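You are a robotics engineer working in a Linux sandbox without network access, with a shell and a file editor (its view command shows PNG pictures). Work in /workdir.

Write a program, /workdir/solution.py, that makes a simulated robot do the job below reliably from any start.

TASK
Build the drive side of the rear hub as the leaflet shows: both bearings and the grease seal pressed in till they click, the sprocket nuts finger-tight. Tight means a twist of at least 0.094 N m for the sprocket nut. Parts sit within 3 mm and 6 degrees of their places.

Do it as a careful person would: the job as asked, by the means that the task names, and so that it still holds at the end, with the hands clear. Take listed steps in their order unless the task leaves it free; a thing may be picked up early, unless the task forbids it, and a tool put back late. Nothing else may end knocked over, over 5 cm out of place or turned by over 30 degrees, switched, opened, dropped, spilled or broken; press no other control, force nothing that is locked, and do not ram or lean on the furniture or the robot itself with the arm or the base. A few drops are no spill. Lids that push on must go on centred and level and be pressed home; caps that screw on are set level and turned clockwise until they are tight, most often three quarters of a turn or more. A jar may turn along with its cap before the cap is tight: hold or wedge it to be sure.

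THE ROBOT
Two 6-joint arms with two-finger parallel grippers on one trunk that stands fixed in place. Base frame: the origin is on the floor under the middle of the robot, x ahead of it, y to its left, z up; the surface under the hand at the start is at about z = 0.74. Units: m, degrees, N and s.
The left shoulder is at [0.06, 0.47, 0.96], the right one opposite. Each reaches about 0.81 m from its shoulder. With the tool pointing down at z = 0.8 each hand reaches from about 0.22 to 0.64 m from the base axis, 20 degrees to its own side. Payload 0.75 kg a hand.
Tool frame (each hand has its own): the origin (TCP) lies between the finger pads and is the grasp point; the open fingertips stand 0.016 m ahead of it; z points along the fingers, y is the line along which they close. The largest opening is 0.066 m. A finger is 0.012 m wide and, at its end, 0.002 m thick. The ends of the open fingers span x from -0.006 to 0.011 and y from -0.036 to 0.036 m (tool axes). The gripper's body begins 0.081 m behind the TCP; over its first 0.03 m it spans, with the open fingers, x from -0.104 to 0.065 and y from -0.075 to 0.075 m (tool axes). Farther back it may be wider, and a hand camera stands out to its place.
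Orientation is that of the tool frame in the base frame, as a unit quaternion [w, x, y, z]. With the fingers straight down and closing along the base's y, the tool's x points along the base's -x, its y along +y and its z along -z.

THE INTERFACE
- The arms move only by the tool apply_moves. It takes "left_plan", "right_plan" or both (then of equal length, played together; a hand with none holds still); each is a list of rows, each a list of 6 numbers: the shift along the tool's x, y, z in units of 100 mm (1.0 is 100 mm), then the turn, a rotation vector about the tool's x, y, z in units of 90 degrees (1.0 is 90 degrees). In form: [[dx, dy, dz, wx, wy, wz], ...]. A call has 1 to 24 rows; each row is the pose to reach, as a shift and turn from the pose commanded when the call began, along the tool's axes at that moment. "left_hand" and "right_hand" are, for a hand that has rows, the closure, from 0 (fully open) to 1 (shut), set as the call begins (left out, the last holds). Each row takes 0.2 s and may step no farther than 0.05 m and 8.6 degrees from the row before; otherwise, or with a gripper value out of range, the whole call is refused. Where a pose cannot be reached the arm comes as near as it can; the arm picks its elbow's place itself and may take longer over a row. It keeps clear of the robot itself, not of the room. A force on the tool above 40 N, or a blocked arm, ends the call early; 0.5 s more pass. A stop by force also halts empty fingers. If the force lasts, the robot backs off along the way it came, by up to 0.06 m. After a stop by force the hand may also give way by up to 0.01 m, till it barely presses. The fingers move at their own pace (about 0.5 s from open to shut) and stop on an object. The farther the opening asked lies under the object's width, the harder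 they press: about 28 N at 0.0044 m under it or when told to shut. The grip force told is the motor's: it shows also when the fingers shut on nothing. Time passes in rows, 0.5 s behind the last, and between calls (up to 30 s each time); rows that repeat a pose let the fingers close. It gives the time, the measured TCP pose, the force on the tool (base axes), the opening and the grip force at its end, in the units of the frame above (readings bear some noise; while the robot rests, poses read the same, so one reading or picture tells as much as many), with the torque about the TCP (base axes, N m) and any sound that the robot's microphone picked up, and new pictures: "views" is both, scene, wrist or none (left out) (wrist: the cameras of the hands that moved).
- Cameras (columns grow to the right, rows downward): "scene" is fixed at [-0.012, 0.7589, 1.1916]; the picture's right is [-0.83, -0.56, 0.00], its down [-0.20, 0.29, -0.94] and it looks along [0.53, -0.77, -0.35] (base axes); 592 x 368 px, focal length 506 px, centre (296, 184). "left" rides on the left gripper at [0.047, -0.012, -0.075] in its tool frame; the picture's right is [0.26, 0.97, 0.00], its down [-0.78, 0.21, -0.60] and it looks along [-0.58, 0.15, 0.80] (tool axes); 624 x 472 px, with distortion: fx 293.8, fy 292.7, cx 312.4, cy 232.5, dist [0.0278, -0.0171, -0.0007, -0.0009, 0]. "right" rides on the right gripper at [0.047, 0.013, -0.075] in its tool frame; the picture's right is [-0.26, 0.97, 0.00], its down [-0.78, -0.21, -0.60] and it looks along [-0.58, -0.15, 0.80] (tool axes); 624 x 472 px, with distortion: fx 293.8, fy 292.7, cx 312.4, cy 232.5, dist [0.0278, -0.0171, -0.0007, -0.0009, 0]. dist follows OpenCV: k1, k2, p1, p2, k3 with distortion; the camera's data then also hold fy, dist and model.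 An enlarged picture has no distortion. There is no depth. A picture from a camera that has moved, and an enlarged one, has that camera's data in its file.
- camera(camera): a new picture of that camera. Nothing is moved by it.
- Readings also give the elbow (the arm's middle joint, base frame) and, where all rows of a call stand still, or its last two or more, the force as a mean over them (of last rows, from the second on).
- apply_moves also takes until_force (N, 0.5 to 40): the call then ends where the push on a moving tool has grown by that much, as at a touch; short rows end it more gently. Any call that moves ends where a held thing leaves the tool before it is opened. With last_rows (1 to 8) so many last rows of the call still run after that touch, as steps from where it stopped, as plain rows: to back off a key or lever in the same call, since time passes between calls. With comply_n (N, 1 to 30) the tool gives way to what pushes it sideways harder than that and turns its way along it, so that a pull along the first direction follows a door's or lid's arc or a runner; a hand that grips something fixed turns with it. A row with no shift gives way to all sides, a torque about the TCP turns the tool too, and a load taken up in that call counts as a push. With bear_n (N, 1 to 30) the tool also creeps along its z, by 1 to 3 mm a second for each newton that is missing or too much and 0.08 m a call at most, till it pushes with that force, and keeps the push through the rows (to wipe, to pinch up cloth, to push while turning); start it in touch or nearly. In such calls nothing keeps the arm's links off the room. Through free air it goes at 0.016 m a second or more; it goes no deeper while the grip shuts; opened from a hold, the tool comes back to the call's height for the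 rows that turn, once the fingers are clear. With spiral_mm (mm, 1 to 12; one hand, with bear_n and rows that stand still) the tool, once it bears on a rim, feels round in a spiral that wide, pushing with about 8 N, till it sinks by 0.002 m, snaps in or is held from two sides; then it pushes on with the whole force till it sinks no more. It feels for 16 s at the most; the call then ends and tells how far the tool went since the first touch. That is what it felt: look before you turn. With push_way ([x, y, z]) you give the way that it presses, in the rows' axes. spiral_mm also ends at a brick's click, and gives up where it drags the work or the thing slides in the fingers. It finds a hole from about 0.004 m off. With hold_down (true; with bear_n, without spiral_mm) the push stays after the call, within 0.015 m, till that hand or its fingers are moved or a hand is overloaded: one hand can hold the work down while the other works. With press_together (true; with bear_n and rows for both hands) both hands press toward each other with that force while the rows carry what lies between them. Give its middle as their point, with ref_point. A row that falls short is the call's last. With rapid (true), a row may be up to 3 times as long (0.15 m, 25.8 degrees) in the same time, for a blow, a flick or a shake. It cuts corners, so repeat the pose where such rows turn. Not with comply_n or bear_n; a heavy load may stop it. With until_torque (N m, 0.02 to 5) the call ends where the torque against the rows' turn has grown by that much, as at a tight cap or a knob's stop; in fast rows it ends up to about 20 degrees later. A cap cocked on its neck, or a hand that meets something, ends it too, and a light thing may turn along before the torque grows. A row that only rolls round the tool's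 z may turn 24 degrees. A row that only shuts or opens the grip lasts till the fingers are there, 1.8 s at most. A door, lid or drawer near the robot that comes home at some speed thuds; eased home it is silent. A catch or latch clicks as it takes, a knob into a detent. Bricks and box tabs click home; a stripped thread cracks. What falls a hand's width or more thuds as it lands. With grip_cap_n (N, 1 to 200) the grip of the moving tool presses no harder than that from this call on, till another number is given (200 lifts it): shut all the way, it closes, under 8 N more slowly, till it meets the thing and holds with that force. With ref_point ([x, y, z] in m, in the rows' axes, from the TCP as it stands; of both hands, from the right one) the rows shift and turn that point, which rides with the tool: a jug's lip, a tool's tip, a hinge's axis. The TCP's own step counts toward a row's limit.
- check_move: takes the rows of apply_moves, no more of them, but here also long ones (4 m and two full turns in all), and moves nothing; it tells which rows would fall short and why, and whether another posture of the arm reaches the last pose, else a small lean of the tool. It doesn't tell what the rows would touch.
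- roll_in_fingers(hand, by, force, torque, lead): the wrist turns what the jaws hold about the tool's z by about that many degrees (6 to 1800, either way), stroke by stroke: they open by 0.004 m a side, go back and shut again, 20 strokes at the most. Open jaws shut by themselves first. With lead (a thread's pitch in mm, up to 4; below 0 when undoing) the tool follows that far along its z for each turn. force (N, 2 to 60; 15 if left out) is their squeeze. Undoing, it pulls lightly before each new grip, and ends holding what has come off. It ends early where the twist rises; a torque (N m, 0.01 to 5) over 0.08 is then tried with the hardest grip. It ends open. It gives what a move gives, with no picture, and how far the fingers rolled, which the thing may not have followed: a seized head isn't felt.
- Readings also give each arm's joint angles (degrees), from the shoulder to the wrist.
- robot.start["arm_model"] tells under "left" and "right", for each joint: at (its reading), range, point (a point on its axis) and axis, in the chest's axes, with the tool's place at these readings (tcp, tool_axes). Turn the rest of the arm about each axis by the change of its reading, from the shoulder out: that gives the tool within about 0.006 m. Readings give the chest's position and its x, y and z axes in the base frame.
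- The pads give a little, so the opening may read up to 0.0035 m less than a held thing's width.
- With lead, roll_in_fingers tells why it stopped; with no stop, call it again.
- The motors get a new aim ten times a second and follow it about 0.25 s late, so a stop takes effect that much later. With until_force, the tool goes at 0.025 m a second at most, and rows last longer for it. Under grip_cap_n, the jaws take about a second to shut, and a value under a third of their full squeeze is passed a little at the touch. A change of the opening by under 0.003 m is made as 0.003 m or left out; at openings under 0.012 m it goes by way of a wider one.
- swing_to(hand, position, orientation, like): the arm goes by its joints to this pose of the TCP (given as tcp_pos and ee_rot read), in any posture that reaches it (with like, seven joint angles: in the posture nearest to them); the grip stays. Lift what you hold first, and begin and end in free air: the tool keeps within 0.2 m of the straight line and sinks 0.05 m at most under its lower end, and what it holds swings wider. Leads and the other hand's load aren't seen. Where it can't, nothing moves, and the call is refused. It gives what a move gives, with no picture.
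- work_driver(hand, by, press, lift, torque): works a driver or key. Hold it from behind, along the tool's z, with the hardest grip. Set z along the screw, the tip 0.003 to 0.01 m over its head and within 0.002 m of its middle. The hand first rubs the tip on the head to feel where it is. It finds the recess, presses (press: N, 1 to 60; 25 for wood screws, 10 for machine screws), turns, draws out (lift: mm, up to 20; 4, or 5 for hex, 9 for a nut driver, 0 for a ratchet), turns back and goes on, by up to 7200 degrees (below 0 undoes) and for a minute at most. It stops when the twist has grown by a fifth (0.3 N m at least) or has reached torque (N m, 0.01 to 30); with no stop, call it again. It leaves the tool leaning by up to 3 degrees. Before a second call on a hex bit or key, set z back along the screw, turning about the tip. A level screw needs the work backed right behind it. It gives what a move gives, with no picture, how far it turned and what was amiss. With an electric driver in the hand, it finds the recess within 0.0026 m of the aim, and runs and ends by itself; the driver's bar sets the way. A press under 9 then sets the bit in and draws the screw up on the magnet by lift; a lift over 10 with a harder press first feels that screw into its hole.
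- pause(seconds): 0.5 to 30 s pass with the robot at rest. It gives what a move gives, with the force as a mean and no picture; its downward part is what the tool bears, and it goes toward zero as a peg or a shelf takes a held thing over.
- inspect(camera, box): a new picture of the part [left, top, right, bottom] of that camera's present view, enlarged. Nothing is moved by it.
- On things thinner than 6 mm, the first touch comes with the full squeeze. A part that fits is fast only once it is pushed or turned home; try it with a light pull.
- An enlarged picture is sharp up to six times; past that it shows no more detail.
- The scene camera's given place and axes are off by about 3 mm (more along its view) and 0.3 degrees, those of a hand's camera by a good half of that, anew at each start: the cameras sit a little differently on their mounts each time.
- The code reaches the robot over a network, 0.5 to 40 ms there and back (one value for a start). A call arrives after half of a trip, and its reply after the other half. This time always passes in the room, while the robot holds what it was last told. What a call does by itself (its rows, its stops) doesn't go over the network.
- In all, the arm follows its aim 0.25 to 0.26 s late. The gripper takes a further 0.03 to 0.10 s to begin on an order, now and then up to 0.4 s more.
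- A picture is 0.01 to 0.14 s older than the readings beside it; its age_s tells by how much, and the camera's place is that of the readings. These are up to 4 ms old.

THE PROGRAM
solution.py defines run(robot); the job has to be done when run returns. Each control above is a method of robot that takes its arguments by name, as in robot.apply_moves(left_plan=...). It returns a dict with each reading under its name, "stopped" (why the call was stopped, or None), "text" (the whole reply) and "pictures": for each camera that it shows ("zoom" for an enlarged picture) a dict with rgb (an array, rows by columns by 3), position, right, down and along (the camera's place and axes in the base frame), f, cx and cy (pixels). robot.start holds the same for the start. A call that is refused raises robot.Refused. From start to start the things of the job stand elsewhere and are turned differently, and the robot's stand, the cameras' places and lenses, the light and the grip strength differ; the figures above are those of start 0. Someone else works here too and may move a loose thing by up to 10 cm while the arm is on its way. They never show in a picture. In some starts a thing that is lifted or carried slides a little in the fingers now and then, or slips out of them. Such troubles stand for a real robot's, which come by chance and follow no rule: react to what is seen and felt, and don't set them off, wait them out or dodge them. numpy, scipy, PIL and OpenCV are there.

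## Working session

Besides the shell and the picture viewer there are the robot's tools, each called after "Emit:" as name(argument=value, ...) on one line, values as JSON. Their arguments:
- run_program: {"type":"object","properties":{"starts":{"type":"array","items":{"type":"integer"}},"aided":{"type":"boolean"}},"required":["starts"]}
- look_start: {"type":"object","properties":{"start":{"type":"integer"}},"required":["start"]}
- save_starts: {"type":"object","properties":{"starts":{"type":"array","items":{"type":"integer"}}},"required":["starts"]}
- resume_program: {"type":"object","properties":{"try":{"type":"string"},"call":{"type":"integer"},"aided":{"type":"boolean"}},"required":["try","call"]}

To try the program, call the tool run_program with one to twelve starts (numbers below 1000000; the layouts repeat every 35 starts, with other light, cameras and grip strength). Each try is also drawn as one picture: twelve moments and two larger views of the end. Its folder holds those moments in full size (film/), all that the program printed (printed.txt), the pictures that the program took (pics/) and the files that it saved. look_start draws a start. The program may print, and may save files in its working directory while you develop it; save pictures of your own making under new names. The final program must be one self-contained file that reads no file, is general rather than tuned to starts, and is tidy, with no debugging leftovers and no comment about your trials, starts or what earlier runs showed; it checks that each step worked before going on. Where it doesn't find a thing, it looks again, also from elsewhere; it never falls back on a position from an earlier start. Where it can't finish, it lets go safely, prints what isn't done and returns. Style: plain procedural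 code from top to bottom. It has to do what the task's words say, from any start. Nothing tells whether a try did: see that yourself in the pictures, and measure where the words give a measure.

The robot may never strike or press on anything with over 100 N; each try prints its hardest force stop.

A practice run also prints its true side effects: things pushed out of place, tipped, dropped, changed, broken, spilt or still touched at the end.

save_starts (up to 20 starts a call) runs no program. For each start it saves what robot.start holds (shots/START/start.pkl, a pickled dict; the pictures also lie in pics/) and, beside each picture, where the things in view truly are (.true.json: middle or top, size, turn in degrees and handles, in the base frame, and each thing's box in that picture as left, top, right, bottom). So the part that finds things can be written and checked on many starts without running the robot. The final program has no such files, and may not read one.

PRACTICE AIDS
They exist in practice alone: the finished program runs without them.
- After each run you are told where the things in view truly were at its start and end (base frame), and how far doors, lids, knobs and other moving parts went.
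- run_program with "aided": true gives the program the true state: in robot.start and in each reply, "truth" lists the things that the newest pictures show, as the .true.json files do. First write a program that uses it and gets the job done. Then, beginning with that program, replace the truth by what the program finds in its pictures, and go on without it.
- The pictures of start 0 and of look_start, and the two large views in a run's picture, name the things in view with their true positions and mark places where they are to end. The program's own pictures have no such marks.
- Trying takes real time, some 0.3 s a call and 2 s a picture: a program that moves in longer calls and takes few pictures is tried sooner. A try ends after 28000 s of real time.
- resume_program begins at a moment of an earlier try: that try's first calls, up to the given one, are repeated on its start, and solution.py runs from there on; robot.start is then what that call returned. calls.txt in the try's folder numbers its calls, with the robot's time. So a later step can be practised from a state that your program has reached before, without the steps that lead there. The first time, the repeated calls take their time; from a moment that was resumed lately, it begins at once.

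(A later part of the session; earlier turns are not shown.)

```bash
cd /workdir; cat src/90_job.py src/80_handling.py
```

```text
# ---------------------------------------------------------------- the job, as the leaflet shows it

def seat_of(kind, base, height, over, entry, drop, twist=7.0, proud=2.5, press=None, loose=0.0, enters=True):
    """Heights are in mm over the tray: of the part's foot at its place, of what it passes over on its way there, and
    of the entry at which it starts to fit closely. It is let go up to `drop` above its place, and already at the entry
    if it is centred within `loose`; some parts can't enter at all while they are held."""
    return SimpleNamespace(kind=kind, base=base, height=height * MM, over=over * MM, entry=entry * MM, drop=drop * MM,
                           twist=twist * DEG, proud=proud * MM, press=press, loose=loose * MM, enters=enters)


CARRIER_HEIGHT = 68.8
SEATS = ([seat_of("tube", "hub", 26.5, 129, 129, 36, proud=6),
          seat_of("hub bearing", "hub", 74, 129, 129, 14, proud=3, press=27 * MM)]
         + [seat_of("rubber", "hub", 61, 84, 84, 16, twist=2)] * 4
         + [seat_of("O-ring", "hub", 80, 129, 88, 8, twist=0, proud=0.4, loose=1.2),
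            seat_of("sleeve", "hub", 86, 129, 129, 4),
            seat_of("carrier", "hub", CARRIER_HEIGHT, 129, 81, 2, twist=2),
            seat_of("carrier bearing", "carrier", 88.5, 129, 107.5, 21, proud=3, press=24 * MM),
            seat_of("seal", "carrier", 100.5, 129, 107.5, 9, proud=3, press=32 * MM, loose=0.6, enters=False),
            seat_of("collar", "hub", 100.5, 129, 129, 8),
            seat_of("sprocket", "carrier", 90.4, 129, 110.5, 22, loose=0.6, enters=False)]
         + [seat_of("nut", "carrier", 96.4 + THREAD / MM, 108.8, 108.8, 2)] * 4)


def base_of(seat):
    return next(thing for thing in cell.things if thing.kind == seat.base and thing.placed)


def places_for(seat):
    """The free places for a part, in the frame of its base."""
    base = base_of(seat)
    height = seat.height - (CARRIER_HEIGHT * MM if seat.base == "carrier" else 0.0)
    radius = {"rubber": 44 * MM, "nut": 50 * MM}.get(seat.kind, 0.0)
    count = 4 if radius else 2 if seat.kind == "sprocket" else 1
    places = [pose_of(radius * heading(k * 90 * DEG) + UP * height, spin(2, k * 90 * DEG)) for k in range(count)]
    if seat.kind == "nut":
        places = [place @ pose_of(rotation=spin(2, yaw * DEG)) for place in places for yaw in range(0, 60, 15)]
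    taken = [thing.pose[:2, 3] for thing in cell.things if thing.placed and thing.kind == seat.kind]
    return [place for place in places if all(np.hypot(*((base.pose @ place)[:2, 3] - at)) > 15 * MM for at in taken)]


def goals_for(thing, seat):
    """The sites at which a part may be let go. A rubber may go in outer side up, which brings its pocket in reach."""
    base, goals = base_of(seat), []
    for place in places_for(seat):
        for roll, rise in ((0, 0), (8, 15), (15, 19), (22, 23), (29, 28), (35, 31)) if seat.kind == "rubber" else ((0, 0),):
            edge = np.array([14 * MM, 0, 0])
            pose = base.pose @ place @ pose_of(edge + UP * rise * MM, spin(1, -roll * DEG)) @ pose_of(-edge)
            climb = seat.over + 20 * MM - pose[2, 3]
            goals.append(site_of(thing, pose, 6 * MM if roll else seat.drop, roll / 8, place, climb))
    return goals


def way_for(thing, seat, by_tray):
    """The moves that bring a part to its seat, if need be by way of the tray, and their cost. A rubber that has
    fallen over is first set on its edge, from where it drops back."""
    goals, falls = goals_for(thing, seat), falls_of(thing) if by_tray else ()
    if thing.kind == "rubber" and len(falls) > 1:
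        goals, falls = tray_sites(thing, falls[-2] - 38), falls[-1:]
    relays = [site for fall in falls for site in tray_sites(thing, fall)]
    return cheapest_way(thing, site_of(thing, thing.pose), goals, relays)


def loose_parts(seat):
    return [thing for thing in cell.things if thing.kind == seat.kind and not thing.placed]


def room_maker(thing, seat, limit):
    """A small part that lies where a large one could be regripped at a cost under a limit, and the move that takes it
    elsewhere; or None."""
    known = cell.things
    small = [other for other in known if not other.placed and other.kind not in (*CIRCLES, "driver")]

    def gap(other, site):
        return np.hypot(*(middle_of(other.kind, other.pose) - site.pose[:3, 3])[:2]) - (
            KINDS[thing.kind].radius + KINDS[other.kind].reach)

    cell.things = [other for other in known if not any(other is each for each in small)]
    relays = tray_sites(thing, 0)
    for site in relays:
        site.cost += sum(gap(other, site) < 8 * MM for other in small)
    moves, cost = cheapest_way(thing, site_of(thing, thing.pose), goals_for(thing, seat), relays)
    cell.things = known
    if cost >= limit or len(moves) < 2:
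        return None
    for other in sorted(small, key=lambda each: gap(each, moves[0][3])):
        if gap(other, moves[0][3]) < 20 * MM:
            cell.things = known + [SimpleNamespace(kind=thing.kind, pose=moves[0][3].pose, placed=False)]
            sites = tray_sites(other, falls_of(other)[-1])
            cell.things = known
            sites = [site for site in sites if gap(SimpleNamespace(kind=other.kind, pose=site.pose), moves[0][3]) > 25 * MM]
            away = cheapest_way(other, site_of(other, other.pose), sites, [])[0] if sites else []
            if away:
                return other, away[0]
    return None


def next_move(seat):
    """The loose part to take for a seat and the move to make with it, which is None if no grip will do."""
    for by_tray in (False, True):
        ways = [(*way_for(thing, seat, by_tray), thing) for thing in loose_parts(seat)]
        moves, cost, thing = min(ways, key=lambda way: way[1])
        if cost < REGRIP + 4:
            break
    maker = room_maker(thing, seat, cost - 15) if thing.kind in CIRCLES and cost > 30 else None
    return maker or (thing, moves[0] if moves else None)


def move_part(thing, seat, move):
    """Make a move with a part. Returns its place if it was let go at its seat."""
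    kind, base = KINDS[thing.kind], base_of(seat)
    side, number, here, there = move
    arm, before, after = cell.arms[side], here.cost[side, :, number].argmin(), there.cost[side, :, number].argmin()
    goal, grasp = there.pose @ kind.turns[after], kind.grips[number]
    print('==', thing.kind, arm.hand, np.round(thing.pose[:3, 3] / MM), 't', round(angle_between(thing.pose[:3, 2], UP) / DEG), '->', np.round(goal[:3, 3] / MM), 't', round(angle_between(there.pose[:3, 2], UP) / DEG), 'cost', round(here.cost[side, before, number], 1), round(there.cost[side, after, number], 1), 'tilt', round(angle_between((thing.pose @ kind.turns[before] @ grasp)[:3, 2], -UP) / DEG), round(angle_between((goal @ grasp)[:3, 2], -UP) / DEG), 'w', kind.widths[number] / MM, 'rise', round(there.rise[side, after, number] / MM))  #D
    thing.pose = thing.pose @ kind.turns[before]
    pick = thing.pose @ grasp
    if not pick_up(arm, thing, grasp, kind.widths[number]):
        print('   PICK FAILED', round(arm.gap / MM, 1), bool(arm.held))  #D
        cell.failures.append(pick)
    elif there.place is None:
        put_on_tray(arm, goal @ grasp)
    elif set_down(arm, base, inverse(base.pose) @ goal, seat, there.rise[side, after, number] - 1.5 * MM):
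        return there.place
    else:
        print('   SET DOWN FAILED', round(arm.gap / MM, 1))  #D
        cell.failures.append(goal @ grasp)
    return None


def free_part(thing, seat):
    """Deal with a part that no proper grip reaches. Returns its place if it lies at its seat; if not, it is taken
    anyhow."""
    for place in places_for(seat):
        off = middle_of(thing.kind, thing.pose) - middle_of(thing.kind, base_of(seat).pose @ place)
        if np.hypot(*off[:2]) < 6 * MM and look_down_on(arm_for(thing.pose[:3, 3]), thing.pose[:3, 3], 0.17):
            return place
    plan = plan_fetch(thing)
    print('== fetch', thing.kind, np.round(thing.pose[:3, 3] / MM), plan and (plan[0].hand, plan[3:]))  #D
    if plan:
        cell.failures.append(thing.pose @ plan[2] @ pose_of((0, plan[4], 0)))
        pick_up(*plan)
    return None


def fit_part(seat):
    """Bring a part to its seat and make it fast there. Tells whether that was seen to have worked."""
    base = base_of(seat)
    for _ in range(12):
        if not loose_parts(seat):
            search_again([seat.kind], [np.zeros(3)])
        if not loose_parts(seat):
            break
        thing, move = next_move(seat)
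        place = move_part(thing, seat, move) if move else free_part(thing, seat)
        arm = next((arm for arm in cell.arms if not arm.parked), cell.arms[0])
        if arm.held:
            put_away(arm)
        if place is None:
            find_again(thing)
        elif push_home(arm, thing, base, place, seat):
            thing.placed, thing.pose = True, thing.pose if seat.kind == "carrier" else base.pose @ place
            return seat.kind != "nut" or any(screw_down(thing, base, place[:3, 3] - UP * THREAD) for _ in range(4))
        else:  #D
            print('   NOT HOME')  #D
    return False


def take_stock():
    """Find the hub with both arms, learn their errors from it, and find the parts. Tells whether the hub showed."""
    for arm in cell.arms:
        park(arm)
    for arm in cell.arms:
        if not (find_hub(arm) and calibrate(arm) or find_hub(arm) and calibrate(arm)):
            return False
    search(CIRCLES, [np.array([-0.03, y, 0]) for y in (-0.23, 0.23)], 1)
    search(KINDS, PATCHES, 1)
    search_again(KINDS, [np.zeros(3)])
    return True


def run(robot):
    set_up(robot)
    prepare_grips()
    left = list(SEATS)
    try:
        if take_stock():
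            while left and fit_part(left[0]):
                left.pop(0)
    except (robot.Refused, ValueError, IndexError, cv2.error) as trouble:
        print("Stopped by:", trouble)
        import traceback; traceback.print_exc(file=__import__('sys').stdout)  #D
    for arm in cell.arms:
        if arm.held:
            put_away(arm)
        if not arm.parked:
            park(arm)
    print("Not done: " + ", ".join(seat.kind for seat in left) if left else "The drive side of the hub is built.")


# ---------------------------------------------------------------- picking up and setting down

def hover_over(arm, tool, balls, heights):
    """Joint readings for the lowest clear pose above a pose of the tool."""
    joints = np.array([within_reach(arm, shifted(tool, way_up(tool) * height)) for height in heights])
    room = room_for(arm, joints, balls, obstacles(arm.held), 8 * MM)
    return joints[room.argmax()]


def see_resting(arm, thing):
    """Measure from close by where a part lies. Tells whether it is still there."""
    kind, middle = KINDS[thing.kind], middle_of(thing.kind, thing.pose)
    view = look(arm, middle, kind.reach + 9 * MM)
    tilt = 1 if abs(thing.pose[2, 2]) > 0.99 else 3
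    firm = firmness(np.array([3, 3, 2]) * MM, np.array([tilt, tilt, 5]) * DEG, pivot=middle - thing.pose[:3, 3])
    found = fit(view, kind.solids, thing.pose, firm, obstacles(thing), search=view.focal[0] * 0.04,
                reaches=(10, 6, 4, 3))
    if found.share > 0.5:
        sunk = UP * (middle - middle_of(thing.kind, found.pose))[2]
        thing.pose, arm.true.shoulder = shifted(found.pose, sunk), arm.true.shoulder + sunk
    return found.share > 0.5


def holds(arm):
    return arm.gap > max(arm.width - 9 * MM, 1.5 * MM)


def see_held(arm):
    """Measure how the part lies in the hand, in which it may have swung. Tells whether it is still there. The O-ring
    rolls between the pads instead, and as easily back, so its roll is left out."""
    if not holds(arm):
        return False
    name, kind = arm.held.kind, KINDS[arm.held.kind]
    view = look(arm, middle_of(name, tool_of(arm) @ arm.grasp), kind.reach + (11 if name == "O-ring" else 5) * MM)
    pinch, best, squash = TIP - UP * 4 * MM, None, np.eye(4)
    axis, doubts, enough = ([0.6, 0, 0], [6, 5, 2], 0.88) if name == "O-ring" else ([0, 1, 0], [1.5, 5, 1.5], 0.72)
    if name == "seal":
        squash[:3, :3] -= (arm.width - arm.gap) / (2 * kind.radius) * np.outer(arm.grasp[1, :3], arm.grasp[1, :3])

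    def swung(grasp, angle):
        return pose_of(pinch, turn(angle * np.array(axis))) @ pose_of(-pinch) @ grasp

    for swing in np.array([0, 10, -10, 22, -22, 36, -36]) * DEG:
        pose = view.tool @ swung(arm.grasp, swing)
        firm = firmness(np.array([2, 0.5, 2]) * MM, np.array(doubts) * DEG, view.tool[:3, :3],
                        carry(view.tool, pinch) - pose[:3, 3])
        found = fit(view, kind.solids, pose @ squash, firm, search=view.focal[0] * 0.035, reaches=(12, 7, 4, 3))
        best = found if best is None or found.share > best.share + 0.03 else best
        if best.share > enough:
            break
    if best.share > 0.55:
        grasp = inverse(view.tool) @ best.pose @ np.linalg.inv(squash)
        arm.grasp = swung(grasp, step_between(grasp, arm.grasp)[3] / axis[0]) if axis[0] else grasp
    return best.share > 0.55


def way_in(arm, thing, tool, opening):
    """The line along which open jaws come down to a part: the steepest, unless a slanting one has more room."""
    ways = unit(way_up(tool) + np.outer([0, 0.5, -0.5, 1.2, -1.2], np.cross(way_up(tool), tool[:3, 1])))
    paths = np.array([[shifted(tool, way * distance * MM) for distance in (8, 12, 18, 24)] for way in ways])
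    joints = joints_for(arm.true, paths)
    return ways[np.argmax([room_for(arm, path, hand_cloud(opening), obstacles(thing), 5 * MM).min()
                           - (joint_margin(path).min() < 0) for path in joints])]


def pick_up(arm, thing, grasp, width, aside=0.0):
    """Take a part and lift it. The hand may come down so far aside that one finger sweeps the part to its middle."""
    offset, opening = pose_of((0, aside, 0)), width + SLACK + 2 * abs(aside)
    take_turn(arm)
    goal = hover_over(arm, thing.pose @ grasp @ offset, hand_cloud(WIDEST), np.array([35, 50, 70, 90, 120]) * MM)
    if not (travel(arm, goal, **open_to(arm, WIDEST)) and see_resting(arm, thing)):
        return False
    tool, bumps = thing.pose @ grasp @ offset, cell.bumps
    way = way_in(arm, thing, tool, opening)
    grip(arm, opening)
    slide(arm, shifted(tool, way * 24 * MM))
    for distance, pace, along in ((12, 6, 4), (0, 5, 0.8)):
        if cell.bumps == bumps:
            slide(arm, shifted(tool, (way * distance + UP) * MM), pace=pace * MM)
        if cell.bumps == bumps:
            settle(arm, shifted(tool, way * distance * MM), aside=1.2 * MM, along=along * MM)
    if cell.bumps == bumps and thing.kind == "O-ring":
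        slide(arm, tool @ pose_of(UP * 4.5 * MM), pace=2 * MM, free=False)
    if cell.bumps == bumps:
        grip(arm, 0, {"O-ring": 9, "seal": 7}.get(thing.kind, 200))
    arm.width = width
    if not holds(arm) or arm.gap > width + 3 * MM:
        grip(arm, opening)
        slide(arm, shifted(tool, way * 40 * MM), pace=8 * MM)
        return False
    arm.held, arm.grasp = thing, inverse(tool_of(arm)) @ thing.pose
    arm.grasp[1, 3], thing.taken_at, cell.mishaps, cell.clicks = inverse(grasp)[1, 3], tool, [], 0
    if way_out(thing).any():
        slide(arm, shifted(tool_of(arm), way_out(thing) + UP * 0.5 * MM), pace=4 * MM, free=False)
    slide(arm, shifted(tool_of(arm), UP * 30 * MM), pace=8 * MM)
    return see_held(arm)


def turn_base(base, angle):
    """Note that a body has turned about the spindle. The carrier, the sprocket and its nuts turn as one."""
    for thing in cell.things:
        if thing is base or thing.placed and {thing.kind, base.kind} <= {"carrier", "sprocket", "nut"}:
            thing.pose = pose_of(rotation=spin(2, angle)) @ thing.pose


def register(arm, base, point):
    """Shift the arm's frame so that a point of a body on the spindle is where it is known to be, and note how
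    that body is turned."""
    kind = KINDS[base.kind]
    view = look(arm, carry(base.pose, UP * 0.6 * kind.height), 80 * MM)
    if arm.held:
        arm.held.pose = view.tool @ arm.grasp
    firm = firmness(3 * MM, np.array([0.3, 0.3, 1.5]) * DEG, pivot=point - base.pose[:3, 3])
    found = fit(view, kind.solids, base.pose, firm, obstacles(base), search=view.focal[0] * 0.035, reaches=(7, 4, 3))
    if found.share > 0.5:
        spot = carry(inverse(base.pose), point)
        turn_base(base, turn_vector(found.pose[:3, :3] @ base.pose[:3, :3].T)[2])
        arm.true.shoulder = arm.true.shoulder + carry(base.pose, spot) - carry(found.pose, spot)
    return found.share > 0.5


def bearing_load(arm, point, force):
    """The joint torques that press a point of the hand straight down."""
    return -force * jacobian(arm.true, arm.joints, carry(tool_of(arm), point))[2]


def set_down(arm, base, place, seat, release):
    """Lower the held part toward its place on a base, work it in past the seat's entry with a twist, and let go
    `release` above that place. Tells whether it has left the hand there."""
    thing = arm.held
    foot = carry(inverse(place), np.r_[middle_of(thing.kind, place)[:2], carry(place, KINDS[thing.kind].skin)[:, 2].min()])

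    def spot():
        return carry(base.pose @ place, foot)

    def tool_for(rise, twist=0.0):
        at = spot() + UP * rise + lead
        return pose_of(at, spin(2, twist)) @ pose_of(-spot()) @ base.pose @ place @ inverse(arm.grasp)

    def off_now():
        return carry(tool_of(arm) @ arm.grasp, foot) - spot()

    def hover(rise, aside, along):
        settle(arm, tool_for(rise), carry(arm.grasp, foot), aside, along, 1.4 * aside / KINDS[thing.kind].radius)

    def work_down(rise, rows, force):
        rises = np.linspace(off_now()[2], rise, rows + 1)[1:]
        twists = seat.twist * np.sin(np.arange(1, rows + 1) * 60 * DEG)
        follow(arm, [within_reach(arm, tool_for(*row)) for row in zip(rises, twists)], free=False,
               load=bearing_load(arm, carry(arm.grasp, foot), force))

    def fits_in_hand():
        """Whether the part, as it now lies in the hand, can still be brought to its seat."""
        joints = joints_for(arm.true, tool_for(entry if seat.loose else entry - 0.6 * depth))[None]
        return joint_margin(joints)[0] > -1 * DEG and room_for(arm, joints, hand_cloud(arm.gap), obstacles(thing))[0] > -3 * MM

    over, entry, lead = seat.over - spot()[2], seat.entry - spot()[2], np.zeros(3)
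    depth = min(entry - release, 6 * MM)
    if not travel(arm, within_reach(arm, tool_for(over + 16 * MM))):
        return False
    hover(max(off_now()[2], over + 8 * MM), 1.5 * MM, 4 * MM)
    for attempt in range(8):
        register(arm, base, spot() + UP * entry)
        if not see_held(arm) or not fits_in_hand():
            break
        if off_now()[2] > entry + 20 * MM:
            hover(over + 6 * MM, 1 * MM, 3 * MM)
            slide(arm, tool_for(entry + 8 * MM), pace=5 * MM)
            register(arm, base, spot() + UP * entry)
        hover(entry + 2.3 * MM, 0.5 * MM, 1.3 * MM)
        slide(arm, tool_for(entry - 1.2 * MM), pace=1.5 * MM, free=False)
        landed = off_now()
        lead = 0.7 * lead - 0.4 * landed * [1, 1, 0] if attempt % 2 else lead
        for force in (1.0, 2.5):
            if seat.enters and off_now()[2] > entry - 0.7 * depth:
                work_down(max(min(off_now()[2], entry) - 1 * MM, entry - depth), 12, force)
        see_held(arm)
        print('   in', np.round((landed - UP * entry) / MM, 1), np.round((off_now() - UP * entry) / MM, 1), round(depth / MM, 1))  #D
        entered = seat.enters and off_now()[2] < entry - 0.6 * depth
        if holds(arm) and (entered or np.hypot(*off_now()[:2]) < seat.loose * (1 + 0.1 * attempt)):
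            lead = np.zeros(3)
            for force in (0.0, 2.0):
                if seat.enters and off_now()[2] > release + 3 * MM:
                    work_down(release + 1 * MM, 6 * math.ceil((off_now()[2] - release) / (14 * MM)), force)
            print('   rise', round(off_now()[2] / MM, 1), round(release / MM, 1))  #D
            let_go(arm, base.pose @ place)
            return True
        slide(arm, tool_for(entry + 6 * MM), pace=4 * MM, free=False)
    cell.mishaps.append(spot())
    slide(arm, shifted(tool_of(arm), UP * max(0.0, over + 15 * MM - off_now()[2])), pace=6 * MM, free=False)
    if not holds(arm):
        let_go(arm, base.pose @ place)
    return arm.held is None


def on_ground(arm, tool):
    """A pose of the tool, lowered until the held part or the hand touches what is under it."""
    balls = moving_balls(arm)
    points = carry(tool, balls[:, :3])
    return shifted(tool, -UP * (points[:, 2] - balls[:, 3] - ground_under(points)).min())


def put_on_tray(arm, tool):
    """Set the held part down on the tray from about this pose of the tool, or if the arm can't get there, where it is."""
    if not travel(arm, within_reach(arm, shifted(on_ground(arm, tool), UP * 25 * MM))):
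        tool = tool_of(arm)
    if holds(arm):
        see_held(arm)
        tool = on_ground(arm, tool)
        slide(arm, shifted(tool, UP * 8 * MM), pace=6 * MM)
        settle(arm, shifted(tool, UP * 6 * MM), aside=2 * MM, along=2 * MM)
        slide(arm, shifted(tool, -UP * 2 * MM), pace=2 * MM, free=False)
        follow(arm, [arm.joints], free=False)
    let_go(arm, tool_of(arm) @ arm.grasp, way_up(tool))


def put_away(arm):
    """Set the held part down on a free spot, tilted as it is now or as it was taken."""
    thing = arm.held
    if not holds(arm):
        cell.mishaps.append(carry(tool_of(arm), TIP))
        return let_go(arm, thing.taken_at @ arm.grasp)
    spots, yaws = free_spots(thing, 8), spin(2, np.arange(0, 360, 20) * DEG)
    for held in (tool_of(arm), thing.taken_at):
        held = shifted(held, -middle_of(thing.kind, held @ arm.grasp))
        tools = np.array([shifted(on_ground(arm, pose_of(spot, yaw) @ held), UP * 6 * MM) for spot in spots for yaw in yaws])
        cost = posture_cost(arm, tools, arm.width)
        goal = first_clear(arm, joints_for(arm.true, tools)[cost < 9], cost[cost < 9], 4 * MM)
        if goal is not None:
            return put_on_tray(arm, tool_of(arm, goal))
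    return put_on_tray(arm, thing.taken_at)


def plan_fetch(thing):
    """A rough grip, as pick_up takes it, on a part that none of its proper grips reaches; or None."""
    points, grips = carry(thing.pose, KINDS[thing.kind].skin), []
    frame = inverse(thing.pose) @ pose_of(np.r_[middle_of(thing.kind, thing.pose)[:2], points[:, 2].min()])
    for across in range(0, 360, 6):
        rough = pinches(np.ptp(points @ heading(across * DEG)) / MM, (2, 6), (3,), across=across,
                        tilts=range(0, 55, 4), frame=frame)
        grips += [(grasp, width, aside, cost + 50 * abs(aside)) for grasp, width, cost in rough
                  for aside in np.array([0, -10, 10, -20, 20]) * MM if width + SLACK + 2 * abs(aside) <= WIDEST]
    if not grips:
        return None
    grasps, widths, asides, tolls = map(np.array, zip(*grips))
    tools = thing.pose @ grasps
    tools[:, :3, 3] += tools[:, :3, 1] * asides[:, None]
    choice = easiest_of(thing, tools, widths + SLACK + 2 * np.abs(asides), tolls, 4000)
    return choice and (choice[0], thing) + grips[choice[1]][:3]


def let_go(arm, pose, way=UP):
    arm.held.pose, arm.held = pose, None
    grip(arm, arm.width + SLACK)
    slide(arm, shifted(tool_of(arm), way * 45 * MM), pace=7 * MM)
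    grip(arm, WIDEST)


def plan_press(thing, spots, level, gap):
    """The best arm, tool pose and leading corner for pushing one of some spots down to a level, with the fingertips
    `gap` apart about it, and how far that is."""
    azimuth, tilt, roll = (grid.ravel() * DEG for grid in np.meshgrid(range(0, 360, 10), range(9, 58, 3), (0, 180)))
    tools = np.tile(np.eye(4), (len(tilt), 1, 1))
    tools[:, :3, :3] = spin(2, azimuth) @ spin(1, math.pi - tilt) @ spin(2, roll)
    toes = TOES[(tools[:, 2, :3] @ TOES.T).argmin(1)]
    for spot in spots:
        tools[:, :3, 3] = np.r_[spot[:2], level] - np.einsum("nij,nj->ni", tools[:, :3, :3], toes)
        choice = easiest_of(thing, tools, gap, 4 * np.sin(tilt) ** 2, 150)
        if choice:
            return choice[0], tools[choice[1]], toes[choice[1]], spot[2] - level
    return None


def press(base, plan, gap, forces):
    """Press as planned, harder and harder until something clicks. Returns the arm that did it."""
    arm, tool, toe, proud = plan
    point, clicks = carry(tool, toe), cell.clicks
    take_turn(arm)
    travel(arm, within_reach(arm, shifted(tool, UP * (proud + 40 * MM))), **open_to(arm, WIDEST))
    register(arm, base, point)
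    grip(arm, gap)
    near = shifted(tool, UP * (proud + 6 * MM))
    slide(arm, shifted(near, UP * 10 * MM), pace=8 * MM)
    settle(arm, near, toe, aside=0.8 * MM, along=3 * MM)
    slide(arm, shifted(near, -UP * 7 * MM), pace=3 * MM, free=False)
    for force in forces:
        for _ in range(6):
            height = carry(tool_of(arm), toe)[2]
            joints = within_reach(arm, shifted(tool, UP * max(height - point[2] - 0.5 * MM, -1 * MM)))
            went = follow(arm, [joints], free=False, load=bearing_load(arm, toe, force))
            if not went or not point[2] + 1 * MM < carry(tool_of(arm), toe)[2] < height - 1 * MM:
                break
        if cell.clicks > clicks or not went:
            break
    print('   pressed', force, np.round(miss_of(arm, tool, toe) / np.r_[[MM] * 3, [DEG] * 3], 1))  #D
    follow(arm, [arm.joints], free=False)
    slide(arm, shifted(tool, UP * (proud + 45 * MM)), pace=8 * MM)
    grip(arm, WIDEST)
    return arm


def see_placed(arm, thing, base, place, seat):
    """Find a part at or over its place. Tells whether it was seen."""
    kind, goal = KINDS[thing.kind], base.pose @ place
    register(arm, base, middle_of(thing.kind, goal))
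    goal, screens = base.pose @ place, obstacles(thing)
    middle = middle_of(thing.kind, goal)

    def firm_for(pose):
        return firmness(2 * MM, np.array([5, 5, 3]) * DEG, pivot=middle_of(thing.kind, pose) - pose[:3, 3])

    view = look(arm, middle, kind.reach + 12 * MM)
    found = fit(view, kind.solids, goal, firm_for(goal), screens, view.focal[0] * 0.015, (7, 4, 3))
    if found.share < 0.75:
        highest = seat.entry + kind.height / 2 - middle[2]
        view = look(arm, middle + UP * highest / 2, kind.reach + highest / 2 + 8 * MM)
        leans = [np.zeros(3)] + [heading(k * 45 * DEG) * tilt * DEG for k in range(8) for tilt in (11, 24)]
        yaws = spin(2, np.arange(0, 60 if thing.kind == "nut" else 1, 15) * DEG)
        poses = [pose_of(middle + UP * rise, turn(lean) @ yaw) @ pose_of(-middle) @ goal
                 for rise in np.arange(0, highest + 3 * MM, 4 * MM) for lean in leans for yaw in yaws]
        found = max(found, best_fit(view, kind.solids, poses, firm_for, screens, view.focal[0] * 0.03),
                    key=lambda each: each.share)
    if found.share > 0.55:
        thing.pose = found.pose
    print('   seen', thing.kind, round(found.share, 2), found.count, np.round(step_between(goal, found.pose) / np.r_[[MM] * 3, [DEG] * 3], 1))  #D
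    return found.share > 0.55


def push_home(arm, thing, base, place, seat):
    """Look at a part that was let go, and push down what stands up until it lies in its place. A press fit must
    also have clicked since the part was taken."""
    kind = KINDS[thing.kind]
    for attempt in range(8):
        if not see_placed(arm, thing, base, place, seat) and not (
                look_down_on(arm, (base.pose @ place)[:3, 3], 0.17) and see_placed(arm, thing, base, place, seat)):
            find_again(thing)
            return False
        goal, middle = base.pose @ place, middle_of(thing.kind, thing.pose)
        spots, level = carry(thing.pose, kind.spots), goal[2, 3] + kind.spots[0, 2]
        aside, top = np.hypot(*(middle - middle_of(thing.kind, goal))[:2]), spots[:, 2].max()
        if top < level + max(seat.proud, 0.4 * attempt * MM) and aside < 2.5 * MM and (cell.clicks or not seat.press):
            return True
        if attempt == 7 or aside > 9 * MM:
            return False
        if seat.press and aside < 2.5 * MM and angle_between(thing.pose[:3, 2], UP) < (4 if attempt % 2 else 7) * DEG:
            plan = plan_press(thing, [np.r_[goal[:2, 3], top]], level, seat.press)
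            gap, forces = seat.press, range(8, 29, 4)
        else:
            highest = spots[np.argsort(-spots[:, 2])[:len(spots) // 2]]
            plans = (plan_press(thing, highest, max(level, top - depth * MM), 0.0) for depth in (30, 8, 4, 2))
            plan = next((plan for plan in plans if plan), None)
            gap, forces = 0.0, (4, 7 + 2 * attempt)
        if plan is None:
            return top < level + seat.proud + 1.5 * MM and aside < 2.5 * MM and not seat.press
        arm = press(base, plan, gap, forces)
```

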